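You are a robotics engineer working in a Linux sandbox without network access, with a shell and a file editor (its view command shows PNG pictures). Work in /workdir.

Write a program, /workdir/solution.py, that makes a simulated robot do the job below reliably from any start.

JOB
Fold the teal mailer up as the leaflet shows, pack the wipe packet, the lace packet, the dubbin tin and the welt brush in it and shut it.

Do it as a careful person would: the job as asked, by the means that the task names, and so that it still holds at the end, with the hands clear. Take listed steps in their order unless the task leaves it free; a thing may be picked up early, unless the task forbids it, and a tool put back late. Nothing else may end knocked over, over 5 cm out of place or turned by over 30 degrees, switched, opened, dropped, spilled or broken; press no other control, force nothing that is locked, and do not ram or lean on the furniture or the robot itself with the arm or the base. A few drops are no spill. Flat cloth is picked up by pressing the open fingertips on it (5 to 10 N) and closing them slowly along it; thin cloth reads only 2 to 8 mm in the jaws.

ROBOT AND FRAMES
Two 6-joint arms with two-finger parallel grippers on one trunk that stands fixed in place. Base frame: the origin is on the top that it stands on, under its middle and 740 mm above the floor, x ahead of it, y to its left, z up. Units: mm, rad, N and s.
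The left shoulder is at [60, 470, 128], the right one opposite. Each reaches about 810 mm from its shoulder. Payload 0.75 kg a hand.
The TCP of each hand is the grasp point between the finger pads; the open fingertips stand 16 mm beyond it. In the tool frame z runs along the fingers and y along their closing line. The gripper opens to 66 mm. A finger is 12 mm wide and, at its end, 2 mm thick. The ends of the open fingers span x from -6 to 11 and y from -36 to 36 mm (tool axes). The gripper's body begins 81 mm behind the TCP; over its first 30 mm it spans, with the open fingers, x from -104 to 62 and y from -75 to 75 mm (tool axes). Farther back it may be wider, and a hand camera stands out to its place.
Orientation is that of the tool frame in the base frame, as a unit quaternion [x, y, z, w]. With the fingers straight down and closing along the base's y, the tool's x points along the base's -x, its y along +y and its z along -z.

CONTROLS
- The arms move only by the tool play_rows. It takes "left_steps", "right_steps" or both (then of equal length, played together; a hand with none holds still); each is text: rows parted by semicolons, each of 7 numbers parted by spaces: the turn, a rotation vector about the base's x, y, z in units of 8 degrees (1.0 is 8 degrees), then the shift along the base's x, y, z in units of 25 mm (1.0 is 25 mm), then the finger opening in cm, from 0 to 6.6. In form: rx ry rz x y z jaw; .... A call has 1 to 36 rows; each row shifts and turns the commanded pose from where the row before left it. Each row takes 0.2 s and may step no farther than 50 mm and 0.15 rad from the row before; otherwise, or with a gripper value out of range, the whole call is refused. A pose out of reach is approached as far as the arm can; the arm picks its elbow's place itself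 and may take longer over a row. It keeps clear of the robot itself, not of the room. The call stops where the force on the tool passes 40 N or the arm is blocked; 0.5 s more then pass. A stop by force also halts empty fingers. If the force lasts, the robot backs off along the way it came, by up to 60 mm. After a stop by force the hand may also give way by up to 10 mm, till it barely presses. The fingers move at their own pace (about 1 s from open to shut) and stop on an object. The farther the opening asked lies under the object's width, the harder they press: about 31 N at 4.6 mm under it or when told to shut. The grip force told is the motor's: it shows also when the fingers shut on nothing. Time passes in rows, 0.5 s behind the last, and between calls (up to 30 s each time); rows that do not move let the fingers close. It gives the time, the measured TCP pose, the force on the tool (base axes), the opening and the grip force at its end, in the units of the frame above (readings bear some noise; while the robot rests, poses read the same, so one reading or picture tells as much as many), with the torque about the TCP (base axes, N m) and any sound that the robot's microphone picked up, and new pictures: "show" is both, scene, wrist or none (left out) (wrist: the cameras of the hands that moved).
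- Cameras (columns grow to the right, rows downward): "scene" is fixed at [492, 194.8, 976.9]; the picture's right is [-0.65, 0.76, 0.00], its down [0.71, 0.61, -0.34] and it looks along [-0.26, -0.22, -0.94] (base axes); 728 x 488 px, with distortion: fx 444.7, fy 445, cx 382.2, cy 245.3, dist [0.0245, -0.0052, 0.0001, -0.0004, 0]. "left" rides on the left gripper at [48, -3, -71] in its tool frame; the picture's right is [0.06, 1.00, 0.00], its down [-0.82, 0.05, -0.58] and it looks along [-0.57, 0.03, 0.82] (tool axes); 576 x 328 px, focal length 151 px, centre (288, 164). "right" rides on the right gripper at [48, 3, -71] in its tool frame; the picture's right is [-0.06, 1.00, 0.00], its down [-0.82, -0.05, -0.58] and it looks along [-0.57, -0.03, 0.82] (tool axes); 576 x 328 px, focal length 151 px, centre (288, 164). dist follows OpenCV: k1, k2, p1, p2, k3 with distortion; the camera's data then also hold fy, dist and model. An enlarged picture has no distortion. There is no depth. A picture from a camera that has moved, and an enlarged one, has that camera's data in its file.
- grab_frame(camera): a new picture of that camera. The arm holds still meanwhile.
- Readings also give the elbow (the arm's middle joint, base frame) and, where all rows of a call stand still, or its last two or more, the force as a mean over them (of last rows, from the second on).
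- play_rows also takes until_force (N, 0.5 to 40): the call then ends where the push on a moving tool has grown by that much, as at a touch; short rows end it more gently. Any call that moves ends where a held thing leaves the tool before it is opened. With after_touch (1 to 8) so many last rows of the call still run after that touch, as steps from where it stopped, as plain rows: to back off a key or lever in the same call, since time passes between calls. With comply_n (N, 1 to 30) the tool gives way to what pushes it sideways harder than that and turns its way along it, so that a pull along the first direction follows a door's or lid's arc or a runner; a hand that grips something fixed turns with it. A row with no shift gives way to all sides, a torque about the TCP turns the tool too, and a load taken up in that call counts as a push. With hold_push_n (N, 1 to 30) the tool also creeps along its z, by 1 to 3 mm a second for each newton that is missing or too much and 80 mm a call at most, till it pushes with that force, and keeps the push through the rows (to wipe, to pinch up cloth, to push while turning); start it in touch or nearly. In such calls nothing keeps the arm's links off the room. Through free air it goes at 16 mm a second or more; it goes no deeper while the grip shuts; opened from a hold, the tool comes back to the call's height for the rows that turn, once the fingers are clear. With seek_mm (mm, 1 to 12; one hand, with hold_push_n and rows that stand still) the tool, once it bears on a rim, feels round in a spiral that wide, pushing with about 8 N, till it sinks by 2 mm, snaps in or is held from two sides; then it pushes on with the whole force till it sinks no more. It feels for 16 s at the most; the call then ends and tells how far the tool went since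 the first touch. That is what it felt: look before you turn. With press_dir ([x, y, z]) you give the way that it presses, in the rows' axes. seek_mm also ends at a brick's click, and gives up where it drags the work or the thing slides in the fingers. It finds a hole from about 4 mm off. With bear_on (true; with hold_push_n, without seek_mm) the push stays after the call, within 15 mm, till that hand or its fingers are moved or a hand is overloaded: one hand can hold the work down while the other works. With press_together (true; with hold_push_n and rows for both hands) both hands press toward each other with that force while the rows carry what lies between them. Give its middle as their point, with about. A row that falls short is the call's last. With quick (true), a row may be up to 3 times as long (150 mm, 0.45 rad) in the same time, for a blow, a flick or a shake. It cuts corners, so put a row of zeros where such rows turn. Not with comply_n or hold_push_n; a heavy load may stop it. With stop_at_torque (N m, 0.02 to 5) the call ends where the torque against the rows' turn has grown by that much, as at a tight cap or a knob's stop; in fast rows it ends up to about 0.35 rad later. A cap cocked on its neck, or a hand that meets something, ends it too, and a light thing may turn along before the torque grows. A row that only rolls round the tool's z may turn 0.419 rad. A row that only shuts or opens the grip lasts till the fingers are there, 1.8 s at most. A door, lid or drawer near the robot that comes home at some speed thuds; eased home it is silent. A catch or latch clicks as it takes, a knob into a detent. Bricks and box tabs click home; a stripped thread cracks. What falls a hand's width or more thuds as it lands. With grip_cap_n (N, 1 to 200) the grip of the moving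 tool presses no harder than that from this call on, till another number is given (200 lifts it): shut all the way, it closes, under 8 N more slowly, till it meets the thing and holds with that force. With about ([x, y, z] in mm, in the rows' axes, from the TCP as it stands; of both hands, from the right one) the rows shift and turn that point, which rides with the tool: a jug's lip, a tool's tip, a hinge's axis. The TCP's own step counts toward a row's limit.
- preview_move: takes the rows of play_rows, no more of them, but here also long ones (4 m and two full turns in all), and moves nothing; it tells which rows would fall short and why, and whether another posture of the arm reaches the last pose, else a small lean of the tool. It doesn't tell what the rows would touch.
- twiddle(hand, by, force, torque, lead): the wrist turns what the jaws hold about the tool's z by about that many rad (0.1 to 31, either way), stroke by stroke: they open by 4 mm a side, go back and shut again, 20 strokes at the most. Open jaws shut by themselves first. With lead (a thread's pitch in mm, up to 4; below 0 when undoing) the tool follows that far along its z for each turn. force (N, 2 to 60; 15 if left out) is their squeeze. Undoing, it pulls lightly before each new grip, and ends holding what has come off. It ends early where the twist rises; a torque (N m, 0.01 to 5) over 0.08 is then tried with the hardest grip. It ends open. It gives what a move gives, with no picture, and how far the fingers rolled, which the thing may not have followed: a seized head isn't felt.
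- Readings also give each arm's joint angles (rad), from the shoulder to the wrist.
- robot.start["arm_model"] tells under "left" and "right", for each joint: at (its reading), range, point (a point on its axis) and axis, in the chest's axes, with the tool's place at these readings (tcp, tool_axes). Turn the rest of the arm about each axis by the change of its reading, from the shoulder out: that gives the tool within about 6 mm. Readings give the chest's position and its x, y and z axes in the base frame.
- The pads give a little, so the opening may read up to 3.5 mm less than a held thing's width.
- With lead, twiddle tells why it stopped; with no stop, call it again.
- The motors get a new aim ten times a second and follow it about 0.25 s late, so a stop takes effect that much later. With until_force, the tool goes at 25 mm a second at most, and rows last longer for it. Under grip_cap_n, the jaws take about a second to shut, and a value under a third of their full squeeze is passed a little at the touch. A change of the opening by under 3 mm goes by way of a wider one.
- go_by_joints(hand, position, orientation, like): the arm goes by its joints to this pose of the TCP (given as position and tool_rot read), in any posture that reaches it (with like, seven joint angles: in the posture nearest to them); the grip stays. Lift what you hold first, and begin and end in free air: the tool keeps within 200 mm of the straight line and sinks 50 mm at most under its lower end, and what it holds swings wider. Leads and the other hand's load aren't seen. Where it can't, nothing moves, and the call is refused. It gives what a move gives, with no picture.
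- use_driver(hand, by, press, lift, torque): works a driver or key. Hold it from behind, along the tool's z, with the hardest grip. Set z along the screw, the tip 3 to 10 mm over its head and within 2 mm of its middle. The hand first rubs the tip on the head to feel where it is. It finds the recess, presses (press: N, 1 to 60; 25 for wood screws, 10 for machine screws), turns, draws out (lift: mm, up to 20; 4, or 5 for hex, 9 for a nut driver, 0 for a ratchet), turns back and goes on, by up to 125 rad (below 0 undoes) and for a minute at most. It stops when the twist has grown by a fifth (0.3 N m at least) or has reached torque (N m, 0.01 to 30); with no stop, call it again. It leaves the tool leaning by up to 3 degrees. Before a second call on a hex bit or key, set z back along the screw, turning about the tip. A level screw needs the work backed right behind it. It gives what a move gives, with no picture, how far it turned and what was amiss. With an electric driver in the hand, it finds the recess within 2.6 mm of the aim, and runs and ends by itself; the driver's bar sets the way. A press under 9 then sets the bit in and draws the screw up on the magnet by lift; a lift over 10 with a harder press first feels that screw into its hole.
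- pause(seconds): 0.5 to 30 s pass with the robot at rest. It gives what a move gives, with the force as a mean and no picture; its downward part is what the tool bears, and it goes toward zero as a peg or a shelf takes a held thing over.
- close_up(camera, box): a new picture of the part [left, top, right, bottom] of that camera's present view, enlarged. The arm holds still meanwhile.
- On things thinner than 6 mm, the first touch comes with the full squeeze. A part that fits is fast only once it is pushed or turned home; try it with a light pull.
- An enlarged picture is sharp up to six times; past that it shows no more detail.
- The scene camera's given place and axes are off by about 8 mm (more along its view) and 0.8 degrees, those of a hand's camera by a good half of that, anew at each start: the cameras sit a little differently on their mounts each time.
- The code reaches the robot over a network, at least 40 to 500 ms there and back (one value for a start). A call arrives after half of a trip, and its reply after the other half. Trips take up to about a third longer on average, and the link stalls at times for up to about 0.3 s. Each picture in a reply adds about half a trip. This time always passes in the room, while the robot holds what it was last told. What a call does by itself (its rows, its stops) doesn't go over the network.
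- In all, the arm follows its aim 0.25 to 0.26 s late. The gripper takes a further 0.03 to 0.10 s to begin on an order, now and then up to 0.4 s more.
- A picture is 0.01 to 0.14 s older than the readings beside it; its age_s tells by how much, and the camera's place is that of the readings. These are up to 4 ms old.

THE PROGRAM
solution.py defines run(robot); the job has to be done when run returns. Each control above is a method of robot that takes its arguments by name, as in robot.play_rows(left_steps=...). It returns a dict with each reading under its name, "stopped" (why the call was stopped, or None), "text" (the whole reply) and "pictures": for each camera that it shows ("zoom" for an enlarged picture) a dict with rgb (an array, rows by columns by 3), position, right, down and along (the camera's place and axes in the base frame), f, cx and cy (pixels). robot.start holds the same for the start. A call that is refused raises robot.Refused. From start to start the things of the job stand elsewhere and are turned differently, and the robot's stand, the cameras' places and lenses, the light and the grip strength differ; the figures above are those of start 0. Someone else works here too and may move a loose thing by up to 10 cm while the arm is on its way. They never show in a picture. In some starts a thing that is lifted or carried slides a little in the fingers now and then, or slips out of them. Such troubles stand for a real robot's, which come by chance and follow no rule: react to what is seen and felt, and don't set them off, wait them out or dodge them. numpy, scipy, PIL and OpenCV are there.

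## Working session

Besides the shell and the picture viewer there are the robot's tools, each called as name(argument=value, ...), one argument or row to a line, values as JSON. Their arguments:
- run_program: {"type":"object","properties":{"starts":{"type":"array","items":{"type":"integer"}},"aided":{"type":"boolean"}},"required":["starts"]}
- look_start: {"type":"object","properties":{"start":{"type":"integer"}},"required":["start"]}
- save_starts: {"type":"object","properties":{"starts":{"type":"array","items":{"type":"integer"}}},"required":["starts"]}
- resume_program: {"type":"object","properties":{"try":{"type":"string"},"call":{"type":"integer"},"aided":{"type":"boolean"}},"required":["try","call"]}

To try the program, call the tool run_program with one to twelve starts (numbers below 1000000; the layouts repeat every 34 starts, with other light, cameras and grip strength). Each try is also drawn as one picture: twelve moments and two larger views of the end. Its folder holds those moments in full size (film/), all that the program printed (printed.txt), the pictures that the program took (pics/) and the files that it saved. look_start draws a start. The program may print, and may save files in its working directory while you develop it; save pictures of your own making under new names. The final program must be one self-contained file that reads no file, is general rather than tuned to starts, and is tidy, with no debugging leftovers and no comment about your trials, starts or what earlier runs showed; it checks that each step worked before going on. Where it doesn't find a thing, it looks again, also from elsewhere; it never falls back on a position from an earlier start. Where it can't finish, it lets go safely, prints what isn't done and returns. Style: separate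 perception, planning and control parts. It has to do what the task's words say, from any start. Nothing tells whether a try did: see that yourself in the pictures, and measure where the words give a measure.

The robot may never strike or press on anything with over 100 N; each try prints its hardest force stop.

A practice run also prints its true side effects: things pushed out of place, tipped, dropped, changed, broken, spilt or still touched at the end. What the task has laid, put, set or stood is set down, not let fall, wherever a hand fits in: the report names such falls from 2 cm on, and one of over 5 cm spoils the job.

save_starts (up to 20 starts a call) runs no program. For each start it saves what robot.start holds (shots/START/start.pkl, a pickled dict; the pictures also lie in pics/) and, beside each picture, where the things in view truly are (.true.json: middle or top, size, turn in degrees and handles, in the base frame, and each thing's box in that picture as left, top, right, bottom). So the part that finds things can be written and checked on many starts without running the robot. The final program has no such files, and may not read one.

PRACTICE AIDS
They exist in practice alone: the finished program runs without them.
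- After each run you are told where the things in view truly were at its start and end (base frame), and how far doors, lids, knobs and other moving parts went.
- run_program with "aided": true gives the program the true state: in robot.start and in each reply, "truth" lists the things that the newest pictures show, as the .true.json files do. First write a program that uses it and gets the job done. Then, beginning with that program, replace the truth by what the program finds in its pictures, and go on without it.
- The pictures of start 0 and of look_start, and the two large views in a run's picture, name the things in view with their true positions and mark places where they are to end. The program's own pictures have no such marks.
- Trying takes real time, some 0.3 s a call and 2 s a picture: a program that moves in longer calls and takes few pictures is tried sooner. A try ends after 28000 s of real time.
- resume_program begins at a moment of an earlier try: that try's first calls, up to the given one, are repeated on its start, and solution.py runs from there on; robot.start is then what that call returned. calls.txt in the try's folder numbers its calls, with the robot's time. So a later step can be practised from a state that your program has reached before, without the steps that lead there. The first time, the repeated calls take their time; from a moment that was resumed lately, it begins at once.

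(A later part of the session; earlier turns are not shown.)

```bash
cd /workdir && sed -n 1200,1700p solution.py
```

```text
def on_wing(angles, wing, lid, jaw=0, back=0, down=0, **more):
    angles = dict(angles, **{"wing+": wing, "lid": lid})
    return pinching("wing+", angles, LID - 76, WING + 33, 39, jaw, back, push=-down * UP, **more)


def backstop():
    """Set the fingertips on the table behind the back wall, so that the box cannot slide away."""

    def behind(*tip, **more):
        return at(tip, (0.6, -1, -1), EX, **more)

    return ([behind(-85, 125, 90, swing=True), behind(-79, 80, 30), behind(-74, 62, 17)],
            [behind(-68, 62, 9, speed=30), behind(-67, 62, 6, speed=20), behind(-67, 62, 6, push=-9 * UP, rows=3)])


def beside_side_wall():
    """Shut fingers that keep the box from sliding toward them."""

    def beside(Y, height, **more):
        return at((0, Y, height), (-0.25, -1.3, -1), EY, **more)

    return [beside(170, 100, swing=True), beside(120, 45), beside(OUTER + 3, 38, speed=30)]


def astride_tuck(angles, lid, tuck, back=0, **more):
    """One fingertip on the lid and one on the tuck flap, beyond the lid's middle."""
    angles = dict(angles, lid=lid, tuck=tuck)
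    on_lid, on_flap = (point + 1.5 * normal for point, normal in (
        outside("lid", angles, TUCK + 22, -50), outside("tuck", angles, TUCK - 30, -50)))
    across = unit(on_flap - on_lid)
    z = unit(np.cross(EY, across) - 0.4 * EY)
    return at(on_lid - back * z, z, across, min(66, np.linalg.norm(on_flap - on_lid) - 2), -1, **more)


def pressing_lid(angles, lid, force=0, height=0, dip=90, jaw=56, **more):
    """One fingertip on the lid; the other passes in front of the front wall."""
    point = outside("lid", dict(angles, lid=lid), TUCK + 22, -50)[0]
    z, y = slant(90, dip)
    return at(point + (1.5 + height) * UP, z - 0.4 * EY, y, jaw, -1, push=-force * UP, **more)


# ======================================================================================
# Planning: the things
# ======================================================================================

STACKS = (planar(-6, -30, 0), planar(-6, 30, 0))  # in the box, clear of the wings and the tuck flap
GRIP = tool_at((0, 0, 4), (-sind(15), 0, -cosd(15)), EY)  # in a thing's frame; it leans away from the open lid
HAND_OUTLINE = put(GRIP, [(x, y, -90) for x in (-22, 22) for y in (-76, 0, 76)] + [(60, 0, -85), (-110, -24, -120), (-110, 24, -120)])
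INSIDE = np.array([56, 91])  # half the box's inner length and width
ON_EDGE = 30  # a thing that is higher than this stands on its edge
JAW_SPARE = 24  # how much wider than a thing on the table the jaws come down
CARRY_HEIGHT, HOVER_HEIGHT, OVER_BOX = 30, 70, 95
MAST, OPEN_LID = (60, 60), (140, 160)  # up to which x, and how far to either side, each is in the hand's way


def gap(points, polygon):
    """How far the nearest of some points lies outside a convex polygon."""
    hull = cv2.convexHull(polygon[:, :2].astype(np.float32))
    return min(-cv2.pointPolygonTest(hull, (float(x), float(y)), True) for x, y, *_ in points)


def working_areas(place):
    """Convex areas that the blank sweeps from where it lies, and in which the hands work low."""
    parts = [[(x, y, 0) for x in xs for y in (-half, half)] for xs, half in (((-61, 61), 226), ((-120, 120), 150), ((-290, -120), 139))]
    way = [blend(place, FOLDING_PLACE, t) for t in np.linspace(0, 1, 5)]
    areas = [np.r_[put(a, part), put(b, part)] for a, b in zip(way, way[1:]) for part in parts]
    areas += [np.r_[put(FOLDING_PLACE, part), put(RAISING_PLACE, part)] for part in parts]
    hands = [[(x, y, 0) for x in xs for y in (-half, half)] for xs, half in (((-35, 60), 270), ((-210, 150), 215))]
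    return areas + [put(FOLDING_PLACE, part) for part in hands]


def room_around(thing, areas):
    corners = thing.outline()
    rim = np.concatenate([np.linspace(a, b, 3, endpoint=False) for a, b in zip(corners, np.roll(corners, 1, 0))])
    return min(gap(rim, area) for area in areas)


def packing_place(thing, packed):
    """The place for a thing, in the mailer's frame, on the lower of the stacks that the packed things make."""

    def top(stack):
        outline = thing.moved(stack).outline(3)
        below = [other for other in packed if min(room_around(other, [outline]), gap([other.place[:3, 3]], outline)) < 0]
        return max([other.top for other in below] + [CARD])

    stack = min(STACKS, key=top)
    return pose(top(stack) * UP) @ stack


def ground_under(place, packed):
    """The height at which a thing would rest with its middle over this place in the box."""
    return max([other.top for other in packed if gap([place[:3, 3]], other.outline()) < 0] + [CARD])


def neighbours(thing, packed):
    """The outlines of the packed things that stand beside a thing in the box, not under it."""
    return [other.outline() for other in packed if other.top > thing.place[2, 3] + 5]


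def grip_in_box(thing, packed):
    """The frame in which to take a thing that lies in the box, or None if the fingers have no room; in the mailer's frame."""
    frame = min(thing.frames(), key=lambda frame: abs(yaw_of(frame)))
    tips, at_rim = (put(frame, [[x, y * (thing.size[1] / 2 + out), 0] for x in (-8, 12) for y in (-1, 1)]) for out in (8, 32))
    clear = (np.abs(at_rim[:, :2]) < INSIDE + 2).all() and all(gap(tips, outline) > 0 for outline in neighbours(thing, packed))
    return frame if clear and abs(yaw_of(frame)) < 0.8 and thing.size[2] < ON_EDGE else None


def raking_step(thing, packed):
    """How to slide a fallen thing for it to lie flat with room for the fingers, or None; in the mailer's frame."""
    middle, across, on_edge = thing.place[:3, 3], thing.place[:3, 1], thing.size[2] > ON_EDGE
    outward = np.sign(middle[1]) * EY
    if not thing.inside:
        if room_around(thing, [PANELS["floor"].outline]) < 36:
            return 55 * outward
        return 45 * across * np.sign(across @ outward) if on_edge else None
    if on_edge:
        return -45 * outward
    step = (np.clip(middle, *(stack[:3, 3] for stack in STACKS)) - middle) * [1, 1, 0]
    in_flaps_way = (np.abs(thing.outline()[:, :2]) > INSIDE - [6, 11]).any()
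    room = min([room_around(thing, [outline]) for outline in neighbours(thing, packed)] + [100])
    length = min(np.linalg.norm(step), max(room, 0) + (8 if in_flaps_way else -8))
    return length * unit(step) if length > 5 and (in_flaps_way or grip_in_box(thing, packed) is None) else None


def over(place, height, jaw=None, **more):
    return Way(pose(height * UP) @ place @ GRIP, jaw, **more)


def drawing(thing, frame, step, jaw):
    """Fingertips onto a thing's top, over a frame on its ground, and the way on that slides it by `step`."""
    start, end = (pose((thing.size[2] - 3) * UP + shift) @ frame for shift in (0, step))
    press = -7 * UP
    return ([over(start, 8, jaw)],
            [over(start, 0, speed=25), over(start, 0, push=press, rows=3), over(end, 0, push=press, speed=50), over(end, 0, rows=4), over(end, 30)])


@dataclass
class Space:
    """Where one hand can go with a thing. A frame is that of the thing as the hand holds it, or would."""

    arm: Arm
    others: list  # the outlines of what else lies on the table
    obstacle: tuple
    rear: float = -110  # behind this x the leaflet may stand; it leans back, which at need leaves a little more room

    def polar(self, frame):
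        """A frame's distance and bearing from the arm's foot, and how far it is turned from that bearing."""
        x, y = frame[:2, 3] - shoulder(self.arm.side)[:2]
        bearing = np.arctan2(y, x)
        return np.array([np.hypot(x, y), bearing, yaw_of(planar(0, 0, -bearing) @ frame)])

    def framed(self, distance, bearing, turned):
        return planar(*shoulder(self.arm.side)[:2], bearing) @ planar(distance, 0, turned)

    def clearance(self, frame):
        """How far the hand keeps from the arm's foot, from the obstacle, and from what may stand beside or behind the arms."""
        distance, _, turned = self.polar(frame)
        x, y = put(frame, HAND_OUTLINE)[:, :2].T
        from_foot = distance - np.interp(abs(turned), [0, 0.5, 1, np.pi], [126, 153, 177, 265])
        from_obstacle = np.maximum(x - self.obstacle[0], abs(y) - self.obstacle[1]).min()
        return min(from_foot, from_obstacle, 585 - abs(y).max(), x.min() - self.rear)

    def reaches(self, frame, margin=0):
        postures = (self.arm.posture(over(frame, height).pose) for height in (0, HOVER_HEIGHT))
        return self.clearance(frame) > margin and all(q is not None and q[4] > 0.3 for q in postures)

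    def room(self, thing):
        return min([room_around(thing, [outline]) for outline in self.others] + [100])

    def finger_room(self, thing, frame):
        """How far the fingers, open round a thing, keep from what else lies on the table."""
        half = min(66, thing.size[1] + JAW_SPARE) / 2
        fingers = put(frame, [[x, side * y, 0] for x in (-8, 12) for y in (half, half + 8) for side in SIDES])
        return min([gap(fingers, outline) for outline in self.others] + [12])

    def grips(self, thing, margin=0):
        """The frames in which the hand could take a thing where it lies, the best first."""

        def merit(frame):
            awkward = abs(self.polar(frame)[2] - 0.5 * self.arm.side)
            return 0.3 * self.finger_room(thing, frame) + 0.05 * min(self.clearance(frame), 25) - awkward

        frames = [frame for frame in thing.frames() if self.finger_room(thing, frame) > margin and self.reaches(frame, margin)]
        return sorted(frames, key=merit, reverse=True)

    def draw(self, thing):
        """For a thing that cannot be taken where it lies: the frame in which to press on it, and the step to slide it by.

        Close to the arm's foot the fingertips press beyond its middle.
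        """

        def merit(step):
            midway, moved = (thing.moved(pose(part * step) @ thing.place) for part in (0.5, 1))
            ease = max(min(self.clearance(frame), 2 * self.finger_room(thing, frame), 20) for frame in moved.frames())
            pushing = max(0, -self.room(midway), 5 - self.room(moved))
            beyond_edge = max(0, moved.outline()[:, 0].max() - max(335, thing.outline()[:, 0].max()))
            return ease + 0.2 * min(self.room(moved), 25) - 2 * pushing - 3 * beyond_edge

        steps = [length * turn(UP, heading) @ EX for length in (45, 70) for heading in np.radians(np.arange(0, 360, 20))]
        distance, bearing, _ = self.polar(thing.place)
        on_top = [far for far in np.arange(distance, 133) if gap([self.framed(far, bearing, 0)[:3, 3]], thing.outline()) < -3]
        frames = [self.framed(max([distance] + on_top), bearing, turned) for turned in np.radians(np.arange(0, 360, 15))]
        for step in sorted(steps, key=merit, reverse=True):
            strokes = [[pose(shift) @ frame for shift in (-3 * unit(step), step)] for frame in frames]
            for stroke in sorted(strokes, key=lambda stroke: min(map(self.clearance, stroke)), reverse=True):
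                if all(map(replace(self, rear=-140).reaches, stroke)):
                    return stroke[0], step + 3 * unit(step)
        raise Trouble(f"the {thing.name} is out of reach")

    def carrying(self, start, goal):
        """The way round the arm's foot from one frame to another, low over the table."""
        side, first, last = self.arm.side, self.polar(start), self.polar(goal)
        options = product((150, 175, 210, 250), (1.7, 1.45, 1.2, 0.9), (0, 0.4, 0.9, 1.5))
        detours = [(distance, -side * bearing, side * turned) for distance, bearing, turned in options]
        routes = [np.r_[np.linspace(first, via, 5)[1:], np.linspace(via, last, 5)[1:]] for via in [(first + last) / 2] + detours]

        def merit(route):
            length = np.abs(np.diff(np.r_[[first], route], axis=0)).sum(0) @ [1, 200, 100]
            return min(min(self.clearance(self.framed(*point)) for point in route), 8) - 0.01 * length

        return [over(self.framed(*point), CARRY_HEIGHT) for point in max(routes, key=merit)]

    def parking_place(self, thing, areas):
        """The nearest place out of the areas at which the hand can set a thing down, and take it again beside the open lid."""
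        side, later = self.arm.side, replace(self, obstacle=OPEN_LID)
        spots = [planar(x, side * y, yaw) for x in range(0, 301, 20) for y in range(220, 501, 20) for yaw in np.radians([0, -45 * side, 45 * side])]
        for place in sorted(spots, key=lambda place: np.linalg.norm(place[:2, 3] - thing.place[:2, 3])):
            parked = thing.moved(place)
            if later.clearance(place) > 12 and room_around(parked, areas) > 25 and self.room(parked) > 35 and self.reaches(place):
                return place
        raise Trouble(f"there is no room to put the {thing.name} aside")


# ======================================================================================
# Looking: the cameras at work
# ======================================================================================

BLANK_BOUNDS = np.array([[x, y, 0] for x in (-290, 130) for y in (-230, 230)])
GOOD_AGREEMENT, LEAST_AGREEMENT = 0.55, 0.28
GOOD_LIKENESS, LEAST_LIKENESS, FAINT_LIKENESS = 0.5, 0.3, 0.18


class Lookout:
    """Keeps track of the mailer and the things."""

    def __init__(self, rig):
        self.rig = rig
        self.mailer = Mailer()
        self.loose, self.packed = things_to_pack(), []  # the packed things' places are in the mailer's frame

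    def find_blank(self):
        self.mailer.place = planar(260, 25, 0)
        view = self.rig.view()
        expect(self.mailer.search(view, 156, 45) > 0.4, "the blank is not in sight")
        self.mailer.refine([view], 8, {})

    def calibrate(self):
        """Learn the errors of both arms and of all cameras, and the blank's true place, from views of the blank."""
        rig, place, ahead = self.rig, self.mailer.place, 90
        sightings = []
        for ways in calibration_ways(place):
            ways = {side: [way] for side, way in ways.items() if rig.arm[side].posture(way.pose) is not None}
            if ways:
                rig.move(ways, speed=200)
            for side in ways:
                seen, fit = fit_camera(rig.view(side), place, ahead, [14] * 3 + [0.08] * 3, 30)
                if fit.inliers > 60:
                    spread = fit.covariance + np.diag([0.3] * 3 + [0.002] * 3) ** 2
                    sightings.append((side, rig.arm[side].q, inverse(place) @ seen, np.linalg.inv(np.linalg.cholesky(spread))))

        def split(x):
            left, right, shift = np.split(x, [len(ERROR_SIGMA), 2 * len(ERROR_SIGMA)])
            return {LEFT: left, RIGHT: right}, place @ planar(*shift)

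        def residuals(x):
            errors, blank = split(x)
            gaps = [(weight, inverse(blank @ seen) @ rig.arm[side].camera(q, errors[side]) @ pose([0, 0, ahead]))
                    for side, q, seen, weight in sightings]
            return np.concatenate([weight @ np.r_[gap[:3, 3], rotvec(gap[:3, :3])] for weight, gap in gaps])

        fewest = min(sum(sighting[0] == side for sighting in sightings) for side in SIDES)
        expect(fewest >= 5, "the hands' cameras saw too little of the blank")
        sigma = np.r_[ERROR_SIGMA, ERROR_SIGMA, 15, 15, 0.02]
        x = np.zeros(len(sigma))
        for scale in (30, 5, 2.5):
            x, misfit, _ = robust_step(residuals, x, sigma, scale)
        expect(np.mean(np.abs(misfit) > 3) <= 0.1, "the views of the blank disagree")
        errors, self.mailer.place = split(x)
        for side, arm in rig.arm.items():
            arm.errors = errors[side]
            arm.goal = arm.true(arm.aim)

    def calibrate_scene(self):
        rig, place = self.rig, self.mailer.place
        rig.move(outlook(230, 330), speed=200)
        rig.scene_correction = np.eye(4)
        view = rig.view(points=put(place, BLANK_BOUNDS * 1.1))
        told, apparent = view.pose, Mailer(place)
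        apparent.search(view, 36, 0)
        apparent.refine([view], 8, {})
        view.pose = place @ inverse(apparent.place) @ told
        seen, fit = fit_camera(view, place, 0, [10, 10, 18] + [0.015] * 3, 8)
        expect(fit.inliers >= 80, "the scene camera saw too little of the blank")
        rig.scene_correction = seen @ inverse(told)

    def examine(self, mailer, doubts):
        """Fit a mailer's place and crease angles to enlarged pictures; returns how well these then bear it out."""
        views = [self.rig.view(side, mailer.bounds()) for side in (None, *SIDES)]
        names = [name for doubt in doubts for name in doubt[0]]
        mailer.refine(views, 18, {}, ~carried_by(names))
        for doubt in doubts:
            mailer.choose(views, doubt)
        yielding = [name for name, angle in mailer.angles.items() if abs(angle) > 20 and not name.startswith(("top", "inner"))]
        mailer.refine(views, 5, dict.fromkeys(yielding, 2) | dict.fromkeys(names, 5))
        return mailer.agreement(views)

    def look(self, *doubts):
        """Bring the mailer's place up to date, and the crease angles in doubt; a doubt lists the options for some of them."""
        mailer = self.mailer
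        strayed = Mailer(mailer.place, mailer.angles)
        agreement = self.examine(mailer, doubts)
        if agreement < GOOD_AGREEMENT:
            strayed.search(self.rig.view(), 132, 40)
            if not is_near(strayed.place, mailer.place, 8, 3):
                there = self.examine(strayed, doubts)
                if there > agreement + 0.1:
                    agreement, mailer.place, mailer.angles = there, strayed.place, strayed.angles
        expect(agreement > LEAST_AGREEMENT, "the mailer does not look as expected")

    def search_table(self, things):
        """Look for those of the things whose place is unknown, from more and more places until each is clearly seen.

        Returns how well they were seen.
        """
        scores = {thing: LEAST_LIKENESS for thing in things if thing.place is None}
        for x, y in ((230, 330), (280, 130), (170, 230), (330, 330), (280, 450)):
            sought = [thing for thing, score in scores.items() if score < GOOD_LIKENESS]
            if sought:
                self.rig.move(outlook(x, y), speed=200)
                for view, thing in product([self.rig.view(side) for side in (None, *SIDES)], sought):
                    score, place = spot(thing.face, view, (-110, -620), (540, 620), self.mailer.place)
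                    if score > scores[thing]:
                        scores[thing], thing.place = score, place
        return scores

    def find_things(self, things):
        self.search_table(things)
        for thing in things:
            expect(thing.place is not None, f"the {thing.name} is not in sight")

    def close_look(self, side, near, within):
        """A function that spots a face in a hand camera's picture, up to `within` mm from the place `near`."""
        middle = near[:3, 3]
        view = self.rig.view(side, middle + np.array([[x, y, 10] for x in (-1, 1) for y in (-1, 1)]) * [within + 50, within + 50, 1])
        return partial(spot, view=view, low=middle[:2] - within, high=middle[:2] + within, box=self.mailer.place)

    def sees(self, thing, side, place):
        """Whether a hand's camera sees the thing at that place."""
        return self.close_look(side, place, 15)(thing.face, ground=place[2, 3])[0] > LEAST_LIKENESS

    def find_again(self, thing, side):
        """With a hand's camera, see where on the table a thing now lies, and the others around it."""
        find, thing.place = self.close_look(side, thing.place, 110), None
        for each in self.loose:
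            score, place = find(each.face)
            if score > (LEAST_LIKENESS if each is thing else GOOD_LIKENESS):
                each.place = place
        expect(thing.place is not None, f"the {thing.name} is not where it was")

    def inspect(self, thing, side, near, least):
        """From straight above a place in the box or beside it, look for a thing that may lie there any way up.

        The thing takes the face and place that match best if their score passes `least`; the higher of the two is returned.
        """
        box = self.mailer.place
        X, Y, _ = put(inverse(box), near[:3, 3])
        self.rig.move({side: [over(box @ planar(max(X, -10), Y, 0), OVER_BOX, 66, swing=True)]})
        find = self.close_look(side, near, 70)
        grounds = [0] if near[2, 3] < CARD else {CARD} | {round(other.top) for other in self.packed}
        others = [other.outline() for other in self.loose if other is not thing and other.place is not None]
        for face, ground in product(thing.faces, grounds):
            score, place = find(face, ground=ground)
            if ground:  # against the teal card it is not clear on which side a stripe lies
                place = place @ planar(0, -face.stripe / 2, 0)
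            rests = not ground or abs(ground - ground_under(inverse(box) @ place, self.packed)) < 2
            if score * face.trust > least and rests and all(gap([place[:3, 3]], outline) > 0 for outline in others):
                least, thing.face, thing.place = score * face.trust, face, place
        return least

    def find_lost(self, thing):
        """A thing that is not clearly seen on the table may have fallen into the box, or close beside it."""
        box, thing.face, thing.place = self.mailer.place, thing.faces[0], None
        score = self.search_table([thing])[thing]
        if score < GOOD_LIKENESS:
            score = FAINT_LIKENESS if thing.place is None else score
            for side in SIDES:
                for Y, ground in ((230, 0), (130, 0), (35, CARD)):
                    score = self.inspect(thing, side, box @ pose([0, side * Y, ground]), score)
                self.rig.move({side: [vantage(box, side)]}, speed=200)
        expect(thing.place is not None, f"the {thing.name} is not in sight")


# ======================================================================================
# The job's steps
#
# Each step looks first, does what is missing, and raises Trouble unless it then sees its result.
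# ======================================================================================


def anywhere(name, low, high, step):
    return [{name: angle} for angle in np.arange(low, high + 0.1, step)]


def side_shapes(side):
    """How a side may stand: flat, more or less creased, or rolled in."""
    shapes = [(outer, min(bend, 50), max(bend - 50, 0)) for outer, bend in product(range(0, 81, 10), range(0, 121, 12))]
    return [{name + SIGN[side]: angle for name, angle in zip(("outer", "top", "inner"), shape)} for shape in shapes + [(90, 81, 99)]]


def tuck_shapes():
    """How the tuck flap may stand on the open lid."""
    return [{"lid": lid, "tuck": tuck} for lid, tuck in product(np.arange(-3, 5, 1.5), range(0, 91, 3))]


def lid_shapes():
    """How the lid may stand once its flaps are creased: sprung open, or with its tuck flap behind the front wall."""
    return [{"lid": lid, "tuck": 57 if lid < 76 else 179 - lid} for lid in range(29, 102, 3)]


class Job:
    def __init__(self, robot):
        self.rig = Rig(robot)
        self.lookout = Lookout(self.rig)
        self.mailer, self.look = self.lookout.mailer, self.lookout.look
        self.loose, self.packed = self.lookout.loose, self.lookout.packed

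    def angle(self, name, side=None):
        return self.mailer.angles[name + SIGN.get(side, "")]

    # ---- moves that many steps share

    def go(self, sides, ways, settle=False, **options):
        """Move one hand or both along ways in the mailer's frame; `ways` may be a function of the side."""
        sides = np.atleast_1d(sides).tolist()
        plan = {side: ways(side) if callable(ways) else ways for side in sides}
        self.rig.move({side: [placed(way, side, self.mailer.place) for way in plan[side]] for side in sides}, **options)
        if settle:
            self.rig.settle(sides)

    def shifted(self, side, step, **more):
        """The way to a step from the hand's present goal."""
        here = placed(Way(inverse(self.mailer.place) @ self.rig.arm[side].goal), side, np.eye(4))
        return Way(pose(step) @ here.pose, **more)

    def rise(self, sides, height):
        """Lift the fingertips straight up to a height, or as far as the arms can."""
        ways = {}
        for side in np.atleast_1d(sides).tolist():
            arm = self.rig.arm[side]
            for lift in np.arange(height - put(arm.goal, TIP)[2], 3, -15)[::-1]:
                if arm.posture(pose(lift * UP) @ arm.goal, arm.aim) is not None:
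                    ways[side] = [Way(pose(lift * UP) @ arm.goal)]
        if ways:
            self.rig.move(ways)

    def away(self, sides=SIDES):
        self.rise(sides, 120)
        self.rig.move({side: [vantage(self.mailer.place, side)] for side in np.atleast_1d(sides).tolist()}, speed=200)

    def grasp(self, side, ways, least, most):
        """Go through the ways with open jaws, shut them, and check by their width that they hold something."""
        self.go(side, ways, settle=True)
        self.go(side, [Way(jaw=0)], hold=3, grip_cap_n=200)
        expect(least < self.rig.arm[side].width < most, f"the {HAND[side]} hand closed to {self.rig.arm[side].width} mm")

    def let_go(self, side, jaw):
        self.go(side, [Way(rows=2), Way(jaw=jaw)], hold=3)
        self.go(side, [self.shifted(side, 60 * UP)])

    def take_front_wall(self, side, Y=22):
        self.grasp(side, [on_front_wall(self.angle("front"), 95, 40, Y, swing=True), on_front_wall(self.angle("front"), 42, 40, Y)], 0.3, 6)

    def take_side_wall(self, side, X=0):
        self.grasp(side, [on_side_wall(36, 105, X, swing=True), on_side_wall(36, 30, X)], 5, 13)

    # ---- after trouble

    def lower_load(self, side):
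        arm = self.rig.arm[side]
        if arm.jaw == 0 and arm.width > 15:
            self.go(side, [self.shifted(side, UP * (4 - arm.tip()[2]))], until_force=8)

    def release(self, side):
        arm = self.rig.arm[side]
        self.go(side, [Way(rows=2), Way(jaw=max(arm.jaw, arm.width + 14))], hold=3)

    def back_out(self, side):
        self.rig.move({side: [Way(self.rig.arm[side].goal @ pose(-45 * UP))]}, speed=60, grip_cap_n=200)

    def retreat(self, sides=SIDES):
```

```bash
cd /workdir && sed -n 1700,2219p solution.py
```

```text
    def retreat(self, sides=SIDES):
        """Let go and get clear, the working hand first: the other one may still keep the mailer from being lifted along."""
        sides = sorted(sides, key=self.rig.moved_last.count, reverse=True)
        for side, move in product(sides, (self.lower_load, self.release, self.back_out, self.away)):
            try:
                move(side)
            except Trouble as trouble:
                print(f"while backing off: {trouble}")

    # ---- getting ready

    def survey(self):
        self.lookout.find_blank()
        self.lookout.calibrate()
        self.lookout.calibrate_scene()

    def clear_space(self):
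        self.lookout.find_things(self.loose)
        areas = working_areas(self.mailer.place)
        for thing in self.loose:
            if room_around(thing, areas) < 10:
                space, frame = self.pick_up(thing)
                place = space.parking_place(thing.moved(frame), areas)
                self.rig.move({space.arm.side: space.carrying(frame, place)})
                self.set_down(thing, space.arm.side, place)

    def slide(self, goal):
        """Slide the blank under both hands' fingertips; they slip on it, so each stroke is made longer than the way left."""
        press = pinning(0, 110, (0.25, 0), 8, EY)
        for stretch in (1, 1.4, 1.4, 1.4, 1.4, 1.4):
            start = self.mailer.place
            self.go(SIDES, press)
            self.mailer.place = blend(start, goal, stretch)
            self.go(SIDES, [press[-1], replace(press[-2], rows=8)], speed=50, spin=0.25, hold=2)
            self.away()
            self.mailer.place = blend(start, goal, 0.65 * stretch)
            self.look()
            if is_near(self.mailer.place, goal, 9, 3):
                return

    def drag(self, goal):
        """Slide the mailer by its left side wall or, until that stands, by its front wall."""
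        side = LEFT if self.is_rolled(LEFT) else RIGHT
        (self.take_side_wall if side == LEFT else self.take_front_wall)(side)
        self.rig.move({side: [Way(goal @ inverse(self.mailer.place) @ self.rig.arm[side].goal)]}, speed=70)
        self.mailer.place = goal
        self.rig.settle([side])
        self.let_go(side, 30)
        self.away(side)
        self.look()

    def bring(self, goal, distance=9, degrees=3):
        """Bring the mailer to a place, unless it lies that near to it."""
        if not is_near(self.mailer.place, goal, distance, degrees):
            (self.drag if self.angle("front") > 60 else self.slide)(goal)
            expect(is_near(self.mailer.place, goal, 12, 5), "the mailer did not get to its place")

    def centre_blank(self):
        self.away()
        self.look()
        self.bring(FOLDING_PLACE)

    # ---- folding

    def fold_back_ear(self, side):
        doubt = anywhere("back ear" + SIGN[side], 0, 112, 7)
        self.look(doubt)
        self.bring(FOLDING_PLACE, 20, 6)
        if self.angle("back ear", side) < 14:
            self.go(side, [nip_back_ear(0, 100, swing=True), nip_back_ear(0, 12), nip_back_ear(0, 5, speed=25)], settle=True)
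            self.go(side, [nip_back_ear(0, speed=15), nip_back_ear(0, force=18, rows=2)])
            self.go(side, [nip_back_ear(0, 0, 18, True)], hold=2, grip_cap_n=9)
            self.go(side, [nip_back_ear(angle, 0, 20, True) for angle in (12.5, 25, 37.5, 50)], spin=0.4)
            self.go(side, [nip_back_ear(50, 1, 0, True, rows=2), nip_back_ear(50, 3), nip_back_ear(50, 4)], hold=4)
            self.go(side, [nip_back_ear(50, 12), nip_back_ear(25, 70)], grip_cap_n=200)
            self.away(side)
            self.look(doubt)
            expect(self.angle("back ear", side) >= 14, "the ear stayed flat")
        if self.angle("back ear", side) < 80:
            self.go(-side, pinning(-25, 42, (0, -0.35), 16), hold=1)
            self.look()
            approach, sweep = back_ear_sweep(self.angle("back ear", side))
            self.go(side, approach, settle=True)
            self.go(side, sweep, speed=60)
            self.away()
            self.look(doubt)
            expect(self.angle("back ear", side) >= 80, "the ear sprang back")

    def fold_front_wall(self):
        doubts = [anywhere("front", 0, 100, 5)] + [anywhere("front ear" + sign, -60, 30, 10) for sign in SIGN.values()]
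        pin = pinning(-20, 22, (0.35, -0.2), 14, EY)
        self.look(*doubts)
        self.bring(FOLDING_PLACE, 15, 6)
        if self.angle("front") < 14:
            ear = on_back_ear(0, 0, 0, 24)
            self.grasp(RIGHT, [on_back_ear(0, 0, 40, 110, swing=True), replace(ear, jaw=40)], 0.3, 6)
            self.go(RIGHT, [tipped(ear, -290 * EX, -EY, 6.5)], speed=40, settle=True)
            self.go(LEFT, [behind_front_wall(40, 110, jaw=66, swing=True), behind_front_wall(7, 80, jaw=66)], settle=True)
            self.go(LEFT, [behind_front_wall(10, 49, jaw=66, speed=30)])
            self.go(RIGHT, [ear], speed=40)
            self.let_go(RIGHT, 30)
            self.go(RIGHT, pin, hold=1)
            self.go(LEFT, front_wall_start(), speed=40)
            self.away()
            self.look(*doubts)
            expect(self.angle("front") >= 14, "the front wall stayed flat")
        if self.angle("front") < 77:
            self.go(RIGHT, pin, hold=1)
            self.look()
            approach, over, back = front_wall_sweep(self.angle("front"))
            self.go(LEFT, approach, settle=True)
            self.go(LEFT, over, speed=40)
            for force in (12, 17, 22):
                self.go(LEFT, [behind_front_wall(172, 46, force, rows=2)], hold=2)
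                if self.rig.arm[LEFT].lag()[2] > -8:
                    break
            self.go(LEFT, back)
            self.away()
            self.look(*doubts)
            expect(self.angle("front") >= 77, "the front wall sprang back")

    def fold_front_ear(self, side):
        doubt = anywhere("front ear" + SIGN[side], -60, 110, 10)
        self.look(doubt)
        if self.angle("front ear", side) < 80:
            self.bring(FOLDING_PLACE, 25, 7)
            self.take_front_wall(-side, 40)
            self.go(-side, [Way(push=-12 * UP, rows=2)])
            self.go(side, front_ear_sweep(self.angle("front")))
            self.let_go(-side, 40)
            self.away()
            self.look(doubt)
            expect(self.angle("front ear", side) >= 80, "the ear sprang back")

    def is_creased(self, side):
        return self.angle("outer", side) > 30 and self.angle("top", side) + self.angle("inner", side) > 35

    def is_rolled(self, side):
        return self.angle("outer", side) > 78 and self.angle("top", side) + self.angle("inner", side) > 160

    def get_under_side(self, side):
        self.go(side, [behind_side(35, 0, 0, 110, swing=True), behind_side(7.5, 0, 0, 71)], settle=True)
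        self.go(side, [behind_side(8.5, 0, 0, 45, speed=40)])

    def crease_side(self, side):
        """The other hand tilts the mailer for the fingers to get under the flat side, and then holds it down."""
        self.look(side_shapes(side))
        if self.is_creased(side):
            return
        self.bring(ROLLING_PLACE, 25, 9)
        if self.is_rolled(-side):
            self.take_side_wall(-side)
            holding, line = on_side_wall(0), (OUTER * EY, -EX, 7.5)
        else:
            self.take_front_wall(-side)
            holding, line = on_front_wall(max(self.angle("front"), 87), 42, 0), (-290 * EX, -EY, 8.5)
        holding_down = [holding, replace(holding, push=-14 * UP, rows=2)]
        if self.angle("outer", side) < 20:
            self.go(-side, [tipped(holding, *line)], speed=50, settle=True)
            self.get_under_side(side)
            self.go(-side, holding_down, speed=40)
        else:
            self.go(-side, holding_down, speed=40)
            self.look()
            self.get_under_side(side)
        self.go(side, side_sweep(), speed=50)
        self.let_go(-side, 36)
        self.away()
        self.look(side_shapes(side))
        expect(self.is_creased(side), "the side wall's top is not creased")

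    def holds_back_wall(self):
        """Whether the right hand holds the wall up by its ear; let go before a side is in, the blank would tip back."""
        arm = self.rig.arm[RIGHT]
        return self.angle("back") > 45 and not self.is_rolled(LEFT) and arm.jaw == 0 and arm.width > 0.3

    def raise_back_wall(self):
        self.go(LEFT, pinning(-14, 42, (-0.05, -0.05), 18, EY - EX, 40), hold=1)
        self.look(anywhere("back", 0, 60, 3))
        start = self.angle("back")
        self.grasp(RIGHT, [raising_back_wall(start, 30, 100, swing=True), raising_back_wall(start, 30)], 0.3, 6)
        self.go(RIGHT, [raising_back_wall(back) for back in (*np.linspace(start, 62, 9)[1:], 65)], speed=40, grip_cap_n=20)
        self.mailer.angles["back"] = 72
        self.go(LEFT, [self.shifted(LEFT, 6 * UP, rows=2), self.shifted(LEFT, (15, 15, 40)), self.shifted(LEFT, (25, 45, 125))])
        self.away(LEFT)
        self.go(RIGHT, [raising_back_wall(back) for back in (72, 78)], speed=40)

    def straighten_back_wall(self):
        arm = self.rig.arm[RIGHT]
        for _ in range(4):
            self.look(anywhere("back", 50, 100, 2))
            short = 87.5 - self.angle("back")
            if abs(short) < 1.5 and arm.push[2] < 0:
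                return
            turned = hinged(put(self.mailer.place, BACK * EX), self.mailer.place[:3, 1], np.radians(short)) @ arm.true()
            self.rig.move({RIGHT: [Way(pose(arm.lag()[2] * UP) @ turned, push=(1, 0, -6), rows=2)]}, speed=30)
        expect(abs(short) < 4, "the back wall does not stand upright")

    def squeeze_side(self, side):
        """Squeeze the inner wall down beside the outer one; friction holds it back until the jaws have opened again."""
        for _ in range(30):
            self.go(side, [on_side_wall(22, 20)], speed=40, hold=2)
            self.go(side, [on_side_wall(0, 20)], hold=4)
            if self.rig.arm[side].width < 10.5:
                return
        raise Trouble("the inner wall did not come down")

    def seat_tabs(self, side):
        """Bear down on the squeezed side, whose inner wall creeps down, until both its tabs have clicked."""
        self.go(side, [on_side_wall(0, 20, push=-12 * UP, rows=2)])
        more = np.clip(MOST_FORCE - self.rig.arm[side].force, 0, 7)
        self.go(side, [on_side_wall(0, 20, push=-(12 + more) * UP, rows=2)])
        for _ in range(8):
            if self.rig.clicks < 2:
                self.rig.wait(3)
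        self.go(side, [on_side_wall(0, 20, rows=2)])

    def roll_side(self, side):
        """Roll a creased side over the ears until both its tabs take; the other hand holds the box."""
        if self.is_rolled(side):  # friction alone can hold it so for a while
            self.go(side, [on_side_wall(36, 105, swing=True), on_side_wall(36, 20)], settle=True)
        else:
            self.rig.clicks = 0
            ready, roll = rolling_side()
            self.go(side, ready, settle=True)
            self.go(side, roll, speed=50, grip_cap_n=200)
        for _ in range(4):
            if self.rig.clicks < 2:
                self.squeeze_side(side)
                self.seat_tabs(side)
        self.go(side, [on_side_wall(26, 20)], hold=2)
        self.go(side, [on_side_wall(26, 90)])
        if self.rig.clicks < 2:
            self.away(side)
            self.look(side_shapes(side))
            expect(self.is_rolled(side), "the tabs did not take")
        self.let_go(-side, 26)
        self.away()
        self.look(side_shapes(side), anywhere("back", 40, 94, 3))
        expect(self.is_rolled(side), "the side sprang open")

    def roll_first_side(self):
        self.look(side_shapes(LEFT), anywhere("back", 0, 90, 3))
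        if not self.is_rolled(LEFT):
            if not self.holds_back_wall():
                self.bring(RAISING_PLACE, 6)
                self.raise_back_wall()
            self.straighten_back_wall()
        self.roll_side(LEFT)

    def roll_second_side(self):
        self.look(side_shapes(RIGHT))
        self.bring(ROLLING_PLACE, 25, 9)
        self.take_side_wall(LEFT)
        self.go(LEFT, [Way(push=-12 * UP, rows=2)])
        self.look()
        self.roll_side(RIGHT)

    # ---- packing

    def space_for(self, thing, side):
        others = [other.outline() for other in self.loose if other is not thing and other.place is not None]
        floor = put(self.mailer.place, np.c_[PANELS["floor"].outline, np.zeros(4)])
        return Space(self.rig.arm[side], others + [floor], OPEN_LID if self.is_rolled(LEFT) else MAST)

    def hover(self, thing, side, frame):
        """Bring the open hand over a thing, and see from there just where it lies."""
        self.rise(side, HOVER_HEIGHT)
        self.rig.move({side: [over(frame, HOVER_HEIGHT, 66, swing=True), over(frame, 40)]})
        self.rig.settle([side])
        self.lookout.find_again(thing, side)

    def draw(self, thing, side, frame, step, jaw):
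        """Press the fingertips on a thing's top, over the frame given, and slide it by a step."""
        ready, draw = drawing(thing, frame, step, jaw)
        self.rig.move({side: ready})
        self.rig.settle([side])
        self.rig.move({side: draw})

    def draw_out(self, thing, side):
        """Slide a thing to where the hand can take it."""
        expected = thing.place
        self.hover(thing, side, self.space_for(thing, side).draw(thing)[0])
        if np.linalg.norm(thing.place[:3, 3] - expected[:3, 3]) < 20:
            frame, step = self.space_for(thing, side).draw(thing)
            self.rig.move({side: [over(frame, 40, swing=True)]})
            self.draw(thing, side, frame, step, 24)
            self.lookout.find_again(thing, side)

    def approach(self, thing, side):
        """Get over a thing; returns the frame to take it in."""
        for _ in range(8):
            options = self.space_for(thing, side).grips(thing)
            if not options:
                self.draw_out(thing, side)
                continue
            self.hover(thing, side, options[0])
            for frame in self.space_for(thing, side).grips(thing, -4):
                if is_near(frame, options[0], 20, 7):
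                    return frame
        raise Trouble(f"the {thing.name} does not keep its place")

    def lift(self, thing, side, frame, spare):
        """Come down round a thing with the jaws `spare` mm wider than it is, grip it and lift it a little."""
        arm = self.rig.arm[side]
        self.rig.move({side: [over(frame, 24, min(66, thing.size[1] + spare))]})
        self.rig.settle([side])
        thing.place, thing.lifts = None, thing.lifts + 1
        self.rig.move({side: [over(frame, 0)]}, speed=25)
        expect(arm.lag()[2] > -6, f"the fingers came down on the {thing.name}")
        self.rig.move({side: [Way(jaw=0)]}, hold=3, grip_cap_n=200)
        expect(-6 < arm.width - thing.size[1] < 3, f"the fingers missed the {thing.name}")
        self.rig.move({side: [over(frame, CARRY_HEIGHT)]}, speed=80)

    def pick_up(self, thing):
        """Take a thing from the table with the hand on its side; returns that hand's space, and the frame it was taken in."""
        side = side_of(thing.place[:3, 3])
        frame = self.approach(thing, side)
        self.lift(thing, side, frame, JAW_SPARE)
        return self.space_for(thing, side), frame

    def set_down(self, thing, side, place):
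        expect(self.rig.arm[side].width > thing.size[1] - 6, f"the {thing.name} slipped out")
        self.rig.move({side: [over(place, 8)]}, speed=60)
        self.rig.settle([side], 1.5)
        self.rig.move({side: [over(place, -1.5, speed=30), Way(jaw=min(66, thing.size[1] + 9))]}, hold=3)
        self.rig.move({side: [over(place, 40), over(place, HOVER_HEIGHT, 66)]}, speed=80)
        expect(self.lookout.sees(thing, side, place), f"the {thing.name} does not lie where it was put")
        thing.place, thing.lifts = place, 0

    def in_box_frame(self, thing):
        return thing.moved(inverse(self.mailer.place) @ thing.place)

    def rake(self, thing, side, step):
        """Slide or topple a thing by a step in the mailer's frame, with a hand that leans off the side wall."""
        box = self.mailer.place[:3, :3]
        axes, step = box @ turn(EX, side * (0.33 if thing.inside else -0.33)), box @ step
        if thing.inside:
            self.go(-side, beside_side_wall())
        self.rig.move({side: [over(pose(thing.place[:3, 3] * [1, 1, 0], axes), OVER_BOX, 0, swing=True)]})
        behind = 6 * unit(step) * (thing.size[2] < ON_EDGE)
        self.draw(thing, side, pose(thing.place[:3, 3] - behind, axes), behind + step, 0)
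        thing.place = pose(step) @ thing.place
        self.away(side)
        if thing.inside:
            self.go(-side, beside_side_wall()[1::-1])
            self.away(-side)
        self.look()

    def recover(self, thing):
        """Find a lost thing and, in the box or beside it, rake it until it lies flat and clear of the walls."""
        self.lookout.find_lost(thing)
        if thing.face is thing.faces[0] and not thing.inside and raking_step(self.in_box_frame(thing), self.packed) is None:
            return
        for rakes in range(4):
            side = side_of(self.in_box_frame(thing).place[:3, 3])
            score = self.lookout.inspect(thing, side, thing.place, FAINT_LIKENESS)
            self.away(side)
            step = raking_step(self.in_box_frame(thing), self.packed)
            if step is None or score == FAINT_LIKENESS or rakes == 3:
                break
            self.rake(thing, side, step)
        expect(score > LEAST_LIKENESS, f"the {thing.name} is not clearly seen")

    def carry_in(self, thing):
        space, frame = self.pick_up(thing)
        side, place = space.arm.side, self.mailer.place @ packing_place(thing, self.packed)
        far, near = (self.mailer.place @ planar(0, Y * side, 0) for Y in (250, 160))
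        self.rig.move({side: space.carrying(frame, far) + [over(near, 80), over(place, 80 - place[2, 3])]})
        self.set_down(thing, side, place)
        self.away(side)

    def lay_again(self, thing):
        """Take up a thing that has fallen into the box and set it down in its place, if the fingers have room."""
        box, frame = self.mailer.place, grip_in_box(self.in_box_frame(thing), self.packed)
        if frame is None or thing.lifts > 2:
            print(f"The {thing.name} has fallen into the box and stays as it lies.")
            return
        side = side_of(frame[:3, 3])
        self.rig.move({side: [over(box @ frame, OVER_BOX - frame[2, 3], min(66, thing.size[1] + 18), swing=True)]})
        self.lift(thing, side, box @ frame, 18)
        self.set_down(thing, side, box @ packing_place(thing, self.packed))
        self.away(side)

    def pack(self, thing):
        self.look()
        self.bring(SHUTTING_PLACE, 12, 4)
        if thing.place is None or thing.lifts:
            self.recover(thing)
        (self.lay_again if thing.inside else self.carry_in)(thing)
        self.loose.remove(thing)
        self.packed.append(self.in_box_frame(thing))

    # ---- shutting

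    def crease_tuck(self):
        self.look(tuck_shapes())
        if self.angle("tuck") < 42:
            self.bring(SHUTTING_PLACE, 12, 4)
            self.take_side_wall(LEFT, 30)
            self.go(LEFT, [Way(push=-15 * UP, rows=2)])
            self.look()
            angles, start = self.mailer.angles, self.angle("tuck")
            self.grasp(RIGHT, [beside_tuck(angles), on_tuck(angles, start, 40)], 0.3, 6)
            self.go(RIGHT, [on_tuck(angles, tuck) for tuck in (*np.linspace(start, 120, 7)[1:], 120, 90, 60)], spin=0.5)
            self.go(RIGHT, [on_tuck(angles, 60, 30)], hold=2)
            self.go(RIGHT, [on_tuck(angles, 60, 30, 60)])
            self.let_go(LEFT, 30)
            self.away()
            self.look(tuck_shapes())
            expect(self.angle("tuck") >= 42, "the tuck flap sprang back")

    def wings_are_in(self):
        wings = (anywhere("wing" + sign, 0, 55, 5) + [{"wing" + sign: 88}] for sign in SIGN.values())
        self.look(anywhere("lid", 0, 75, 2), *wings)
        return self.angle("lid") > 35 and min(self.angle("wing", side) for side in SIDES) > 75

    def fold_wings(self):
        """Crease the lid by its flat wings, fold these, and lower the lid until they stand inside the side walls."""
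        if self.wings_are_in():
            return
        self.bring(SHUTTING_PLACE, 7, 3)
        angles, lid = dict(self.mailer.angles), self.angle("lid")
        wing = {side: self.angle("wing", side) for side in SIDES}
        self.go(SIDES, lambda side: [beside_wing(dict(angles, **{"wing+": wing[side]})), on_wing(angles, wing[side], lid, 40)], settle=True)
        self.go(SIDES, [Way(jaw=0)], hold=4, grip_cap_n=200)
        expect(all(arm.width > 0.3 for arm in self.rig.arm.values()), "the fingers missed a wing")
        if lid < 30:
            stages = [(0, a, 4) for a in (20, 35, 50, 65, 76, 84, 84)] + [(0, 70, 2), (0, 55, 2), (5, 40, 2), (20, 28, 2), (45, 22, 2)]
            self.go(SIDES, [on_wing(angles, wing, lid, down=down) for wing, lid, down in stages], spin=0.5)
        self.go(SIDES, [on_wing(angles, wing, 20, down=3) for wing in (60, 72, 84, 90, 95)], spin=0.5)
        self.go(SIDES, [on_wing(angles, *p, down=3) for p in ((95, 27), (95, 34), (95, 41), (92, 47))], spin=0.4)
        self.go(SIDES, [on_wing(angles, 90, 47, rows=2), on_wing(angles, 90, 47, 14)], hold=3)
        self.go(SIDES, [on_wing(angles, *p) for p in ((88, 46, 14, 20), (84, 42, 14, 45), (50, 30, 14, 80))])
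        self.away()
        expect(self.wings_are_in(), "the wings are not inside")

    def lead_tuck_in(self):
        """Lower the lid, and bend the tuck flap so far that it passes behind the front wall."""
        angles, lid = self.mailer.angles, self.angle("lid")
        self.go(RIGHT, [astride_tuck(angles, lid, angles["tuck"], 50, swing=True), astride_tuck(angles, lid, angles["tuck"], 6)], settle=True)
        stages = ((0, angles["tuck"]), (50, 68), (52, 80), (55, 92), (58, 102), (61, 108), (66, 108), (71, 106), (76, 103), (79, 100))
        self.rig.follow(RIGHT, [placed(astride_tuck(angles, max(lid, low), tuck), RIGHT, self.mailer.place) for low, tuck in stages])
        self.go(RIGHT, [pressing_lid(angles, 79, 3, dip=60, jaw=38, rows=4)], speed=50)

    def press_lid(self):
        """Press the lid a little harder each time, until the fingertip tells that it lies level with the walls."""
        angles = self.mailer.angles
        level = 180 - angles["back"]
        self.go(RIGHT, [pressing_lid(angles, 82, 2, rows=4)], speed=50)
        for force in range(0, 15, 2):
            self.go(RIGHT, [pressing_lid(angles, level, force, 3, rows=2)], speed=30)
            if self.rig.arm[RIGHT].lag()[2] > -1.5:
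                break
        expect(self.rig.arm[RIGHT].lag()[2] > -4, "the lid does not go all the way down")
        self.go(RIGHT, [pressing_lid(angles, level, height=70)])

    def shut_lid(self):
        """The left hand stands behind the box, so that it cannot slide away from the right one."""
        self.look(lid_shapes())
        tucked = self.angle("lid") > 76
        if self.angle("lid") < 35:
            self.fold_wings()
        angles = self.mailer.angles
        approach, press = backstop()
        self.go(LEFT, approach, settle=True)
        self.go(LEFT, press)
        if tucked:
            self.go(RIGHT, [pressing_lid(angles, 80, height=60, swing=True), pressing_lid(angles, 80, height=8)], settle=True)
        else:
            self.lead_tuck_in()
        self.press_lid()
        self.go(LEFT, [self.shifted(LEFT, (-3, 0, 4), rows=2), self.shifted(LEFT, (-12, 20, 20)), self.shifted(LEFT, (-15, 70, 90))])
        self.away()
        self.rig.wait(5)
        self.look(lid_shapes())
        expect(self.angle("back") + self.angle("lid") > 172, "the lid sprang open")

    def steps(self):
        yield "find the blank", self.survey
        yield "make room", self.clear_space
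        yield "slide the blank between the hands", self.centre_blank
        for side in SIDES:
            yield f"fold the {HAND[side]} back ear", partial(self.fold_back_ear, side)
        yield "fold the front wall", self.fold_front_wall
        for side in SIDES:
            yield f"fold the {HAND[side]} front ear", partial(self.fold_front_ear, side)
        yield "crease the left side", partial(self.crease_side, LEFT)
        yield "raise the back wall and roll the left side in", self.roll_first_side
        yield "crease the right side", partial(self.crease_side, RIGHT)
        yield "roll the right side in", self.roll_second_side
        for thing in list(self.loose):
            yield f"pack the {thing.name}", partial(self.pack, thing)
        yield "fold the tuck flap", self.crease_tuck
        yield "fold the wings in", self.fold_wings
        yield "shut the lid", self.shut_lid


TRIES = 5


def attempt(job, title, step):
    for tries_left in reversed(range(TRIES)):
        try:
            step()
            return True
        except Trouble as trouble:
            print(f"{title}: {trouble}")
            job.retreat([LEFT] if job.holds_back_wall() and tries_left else SIDES)
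    return False


def run(robot):
    job = Job(robot)
    steps = list(job.steps())
    for done, (title, step) in enumerate(steps):
        if not attempt(job, title, step):
            print("Not done:", "; ".join(title for title, _ in steps[done:]))
            return
    print("The mailer is folded, packed and shut.")
```

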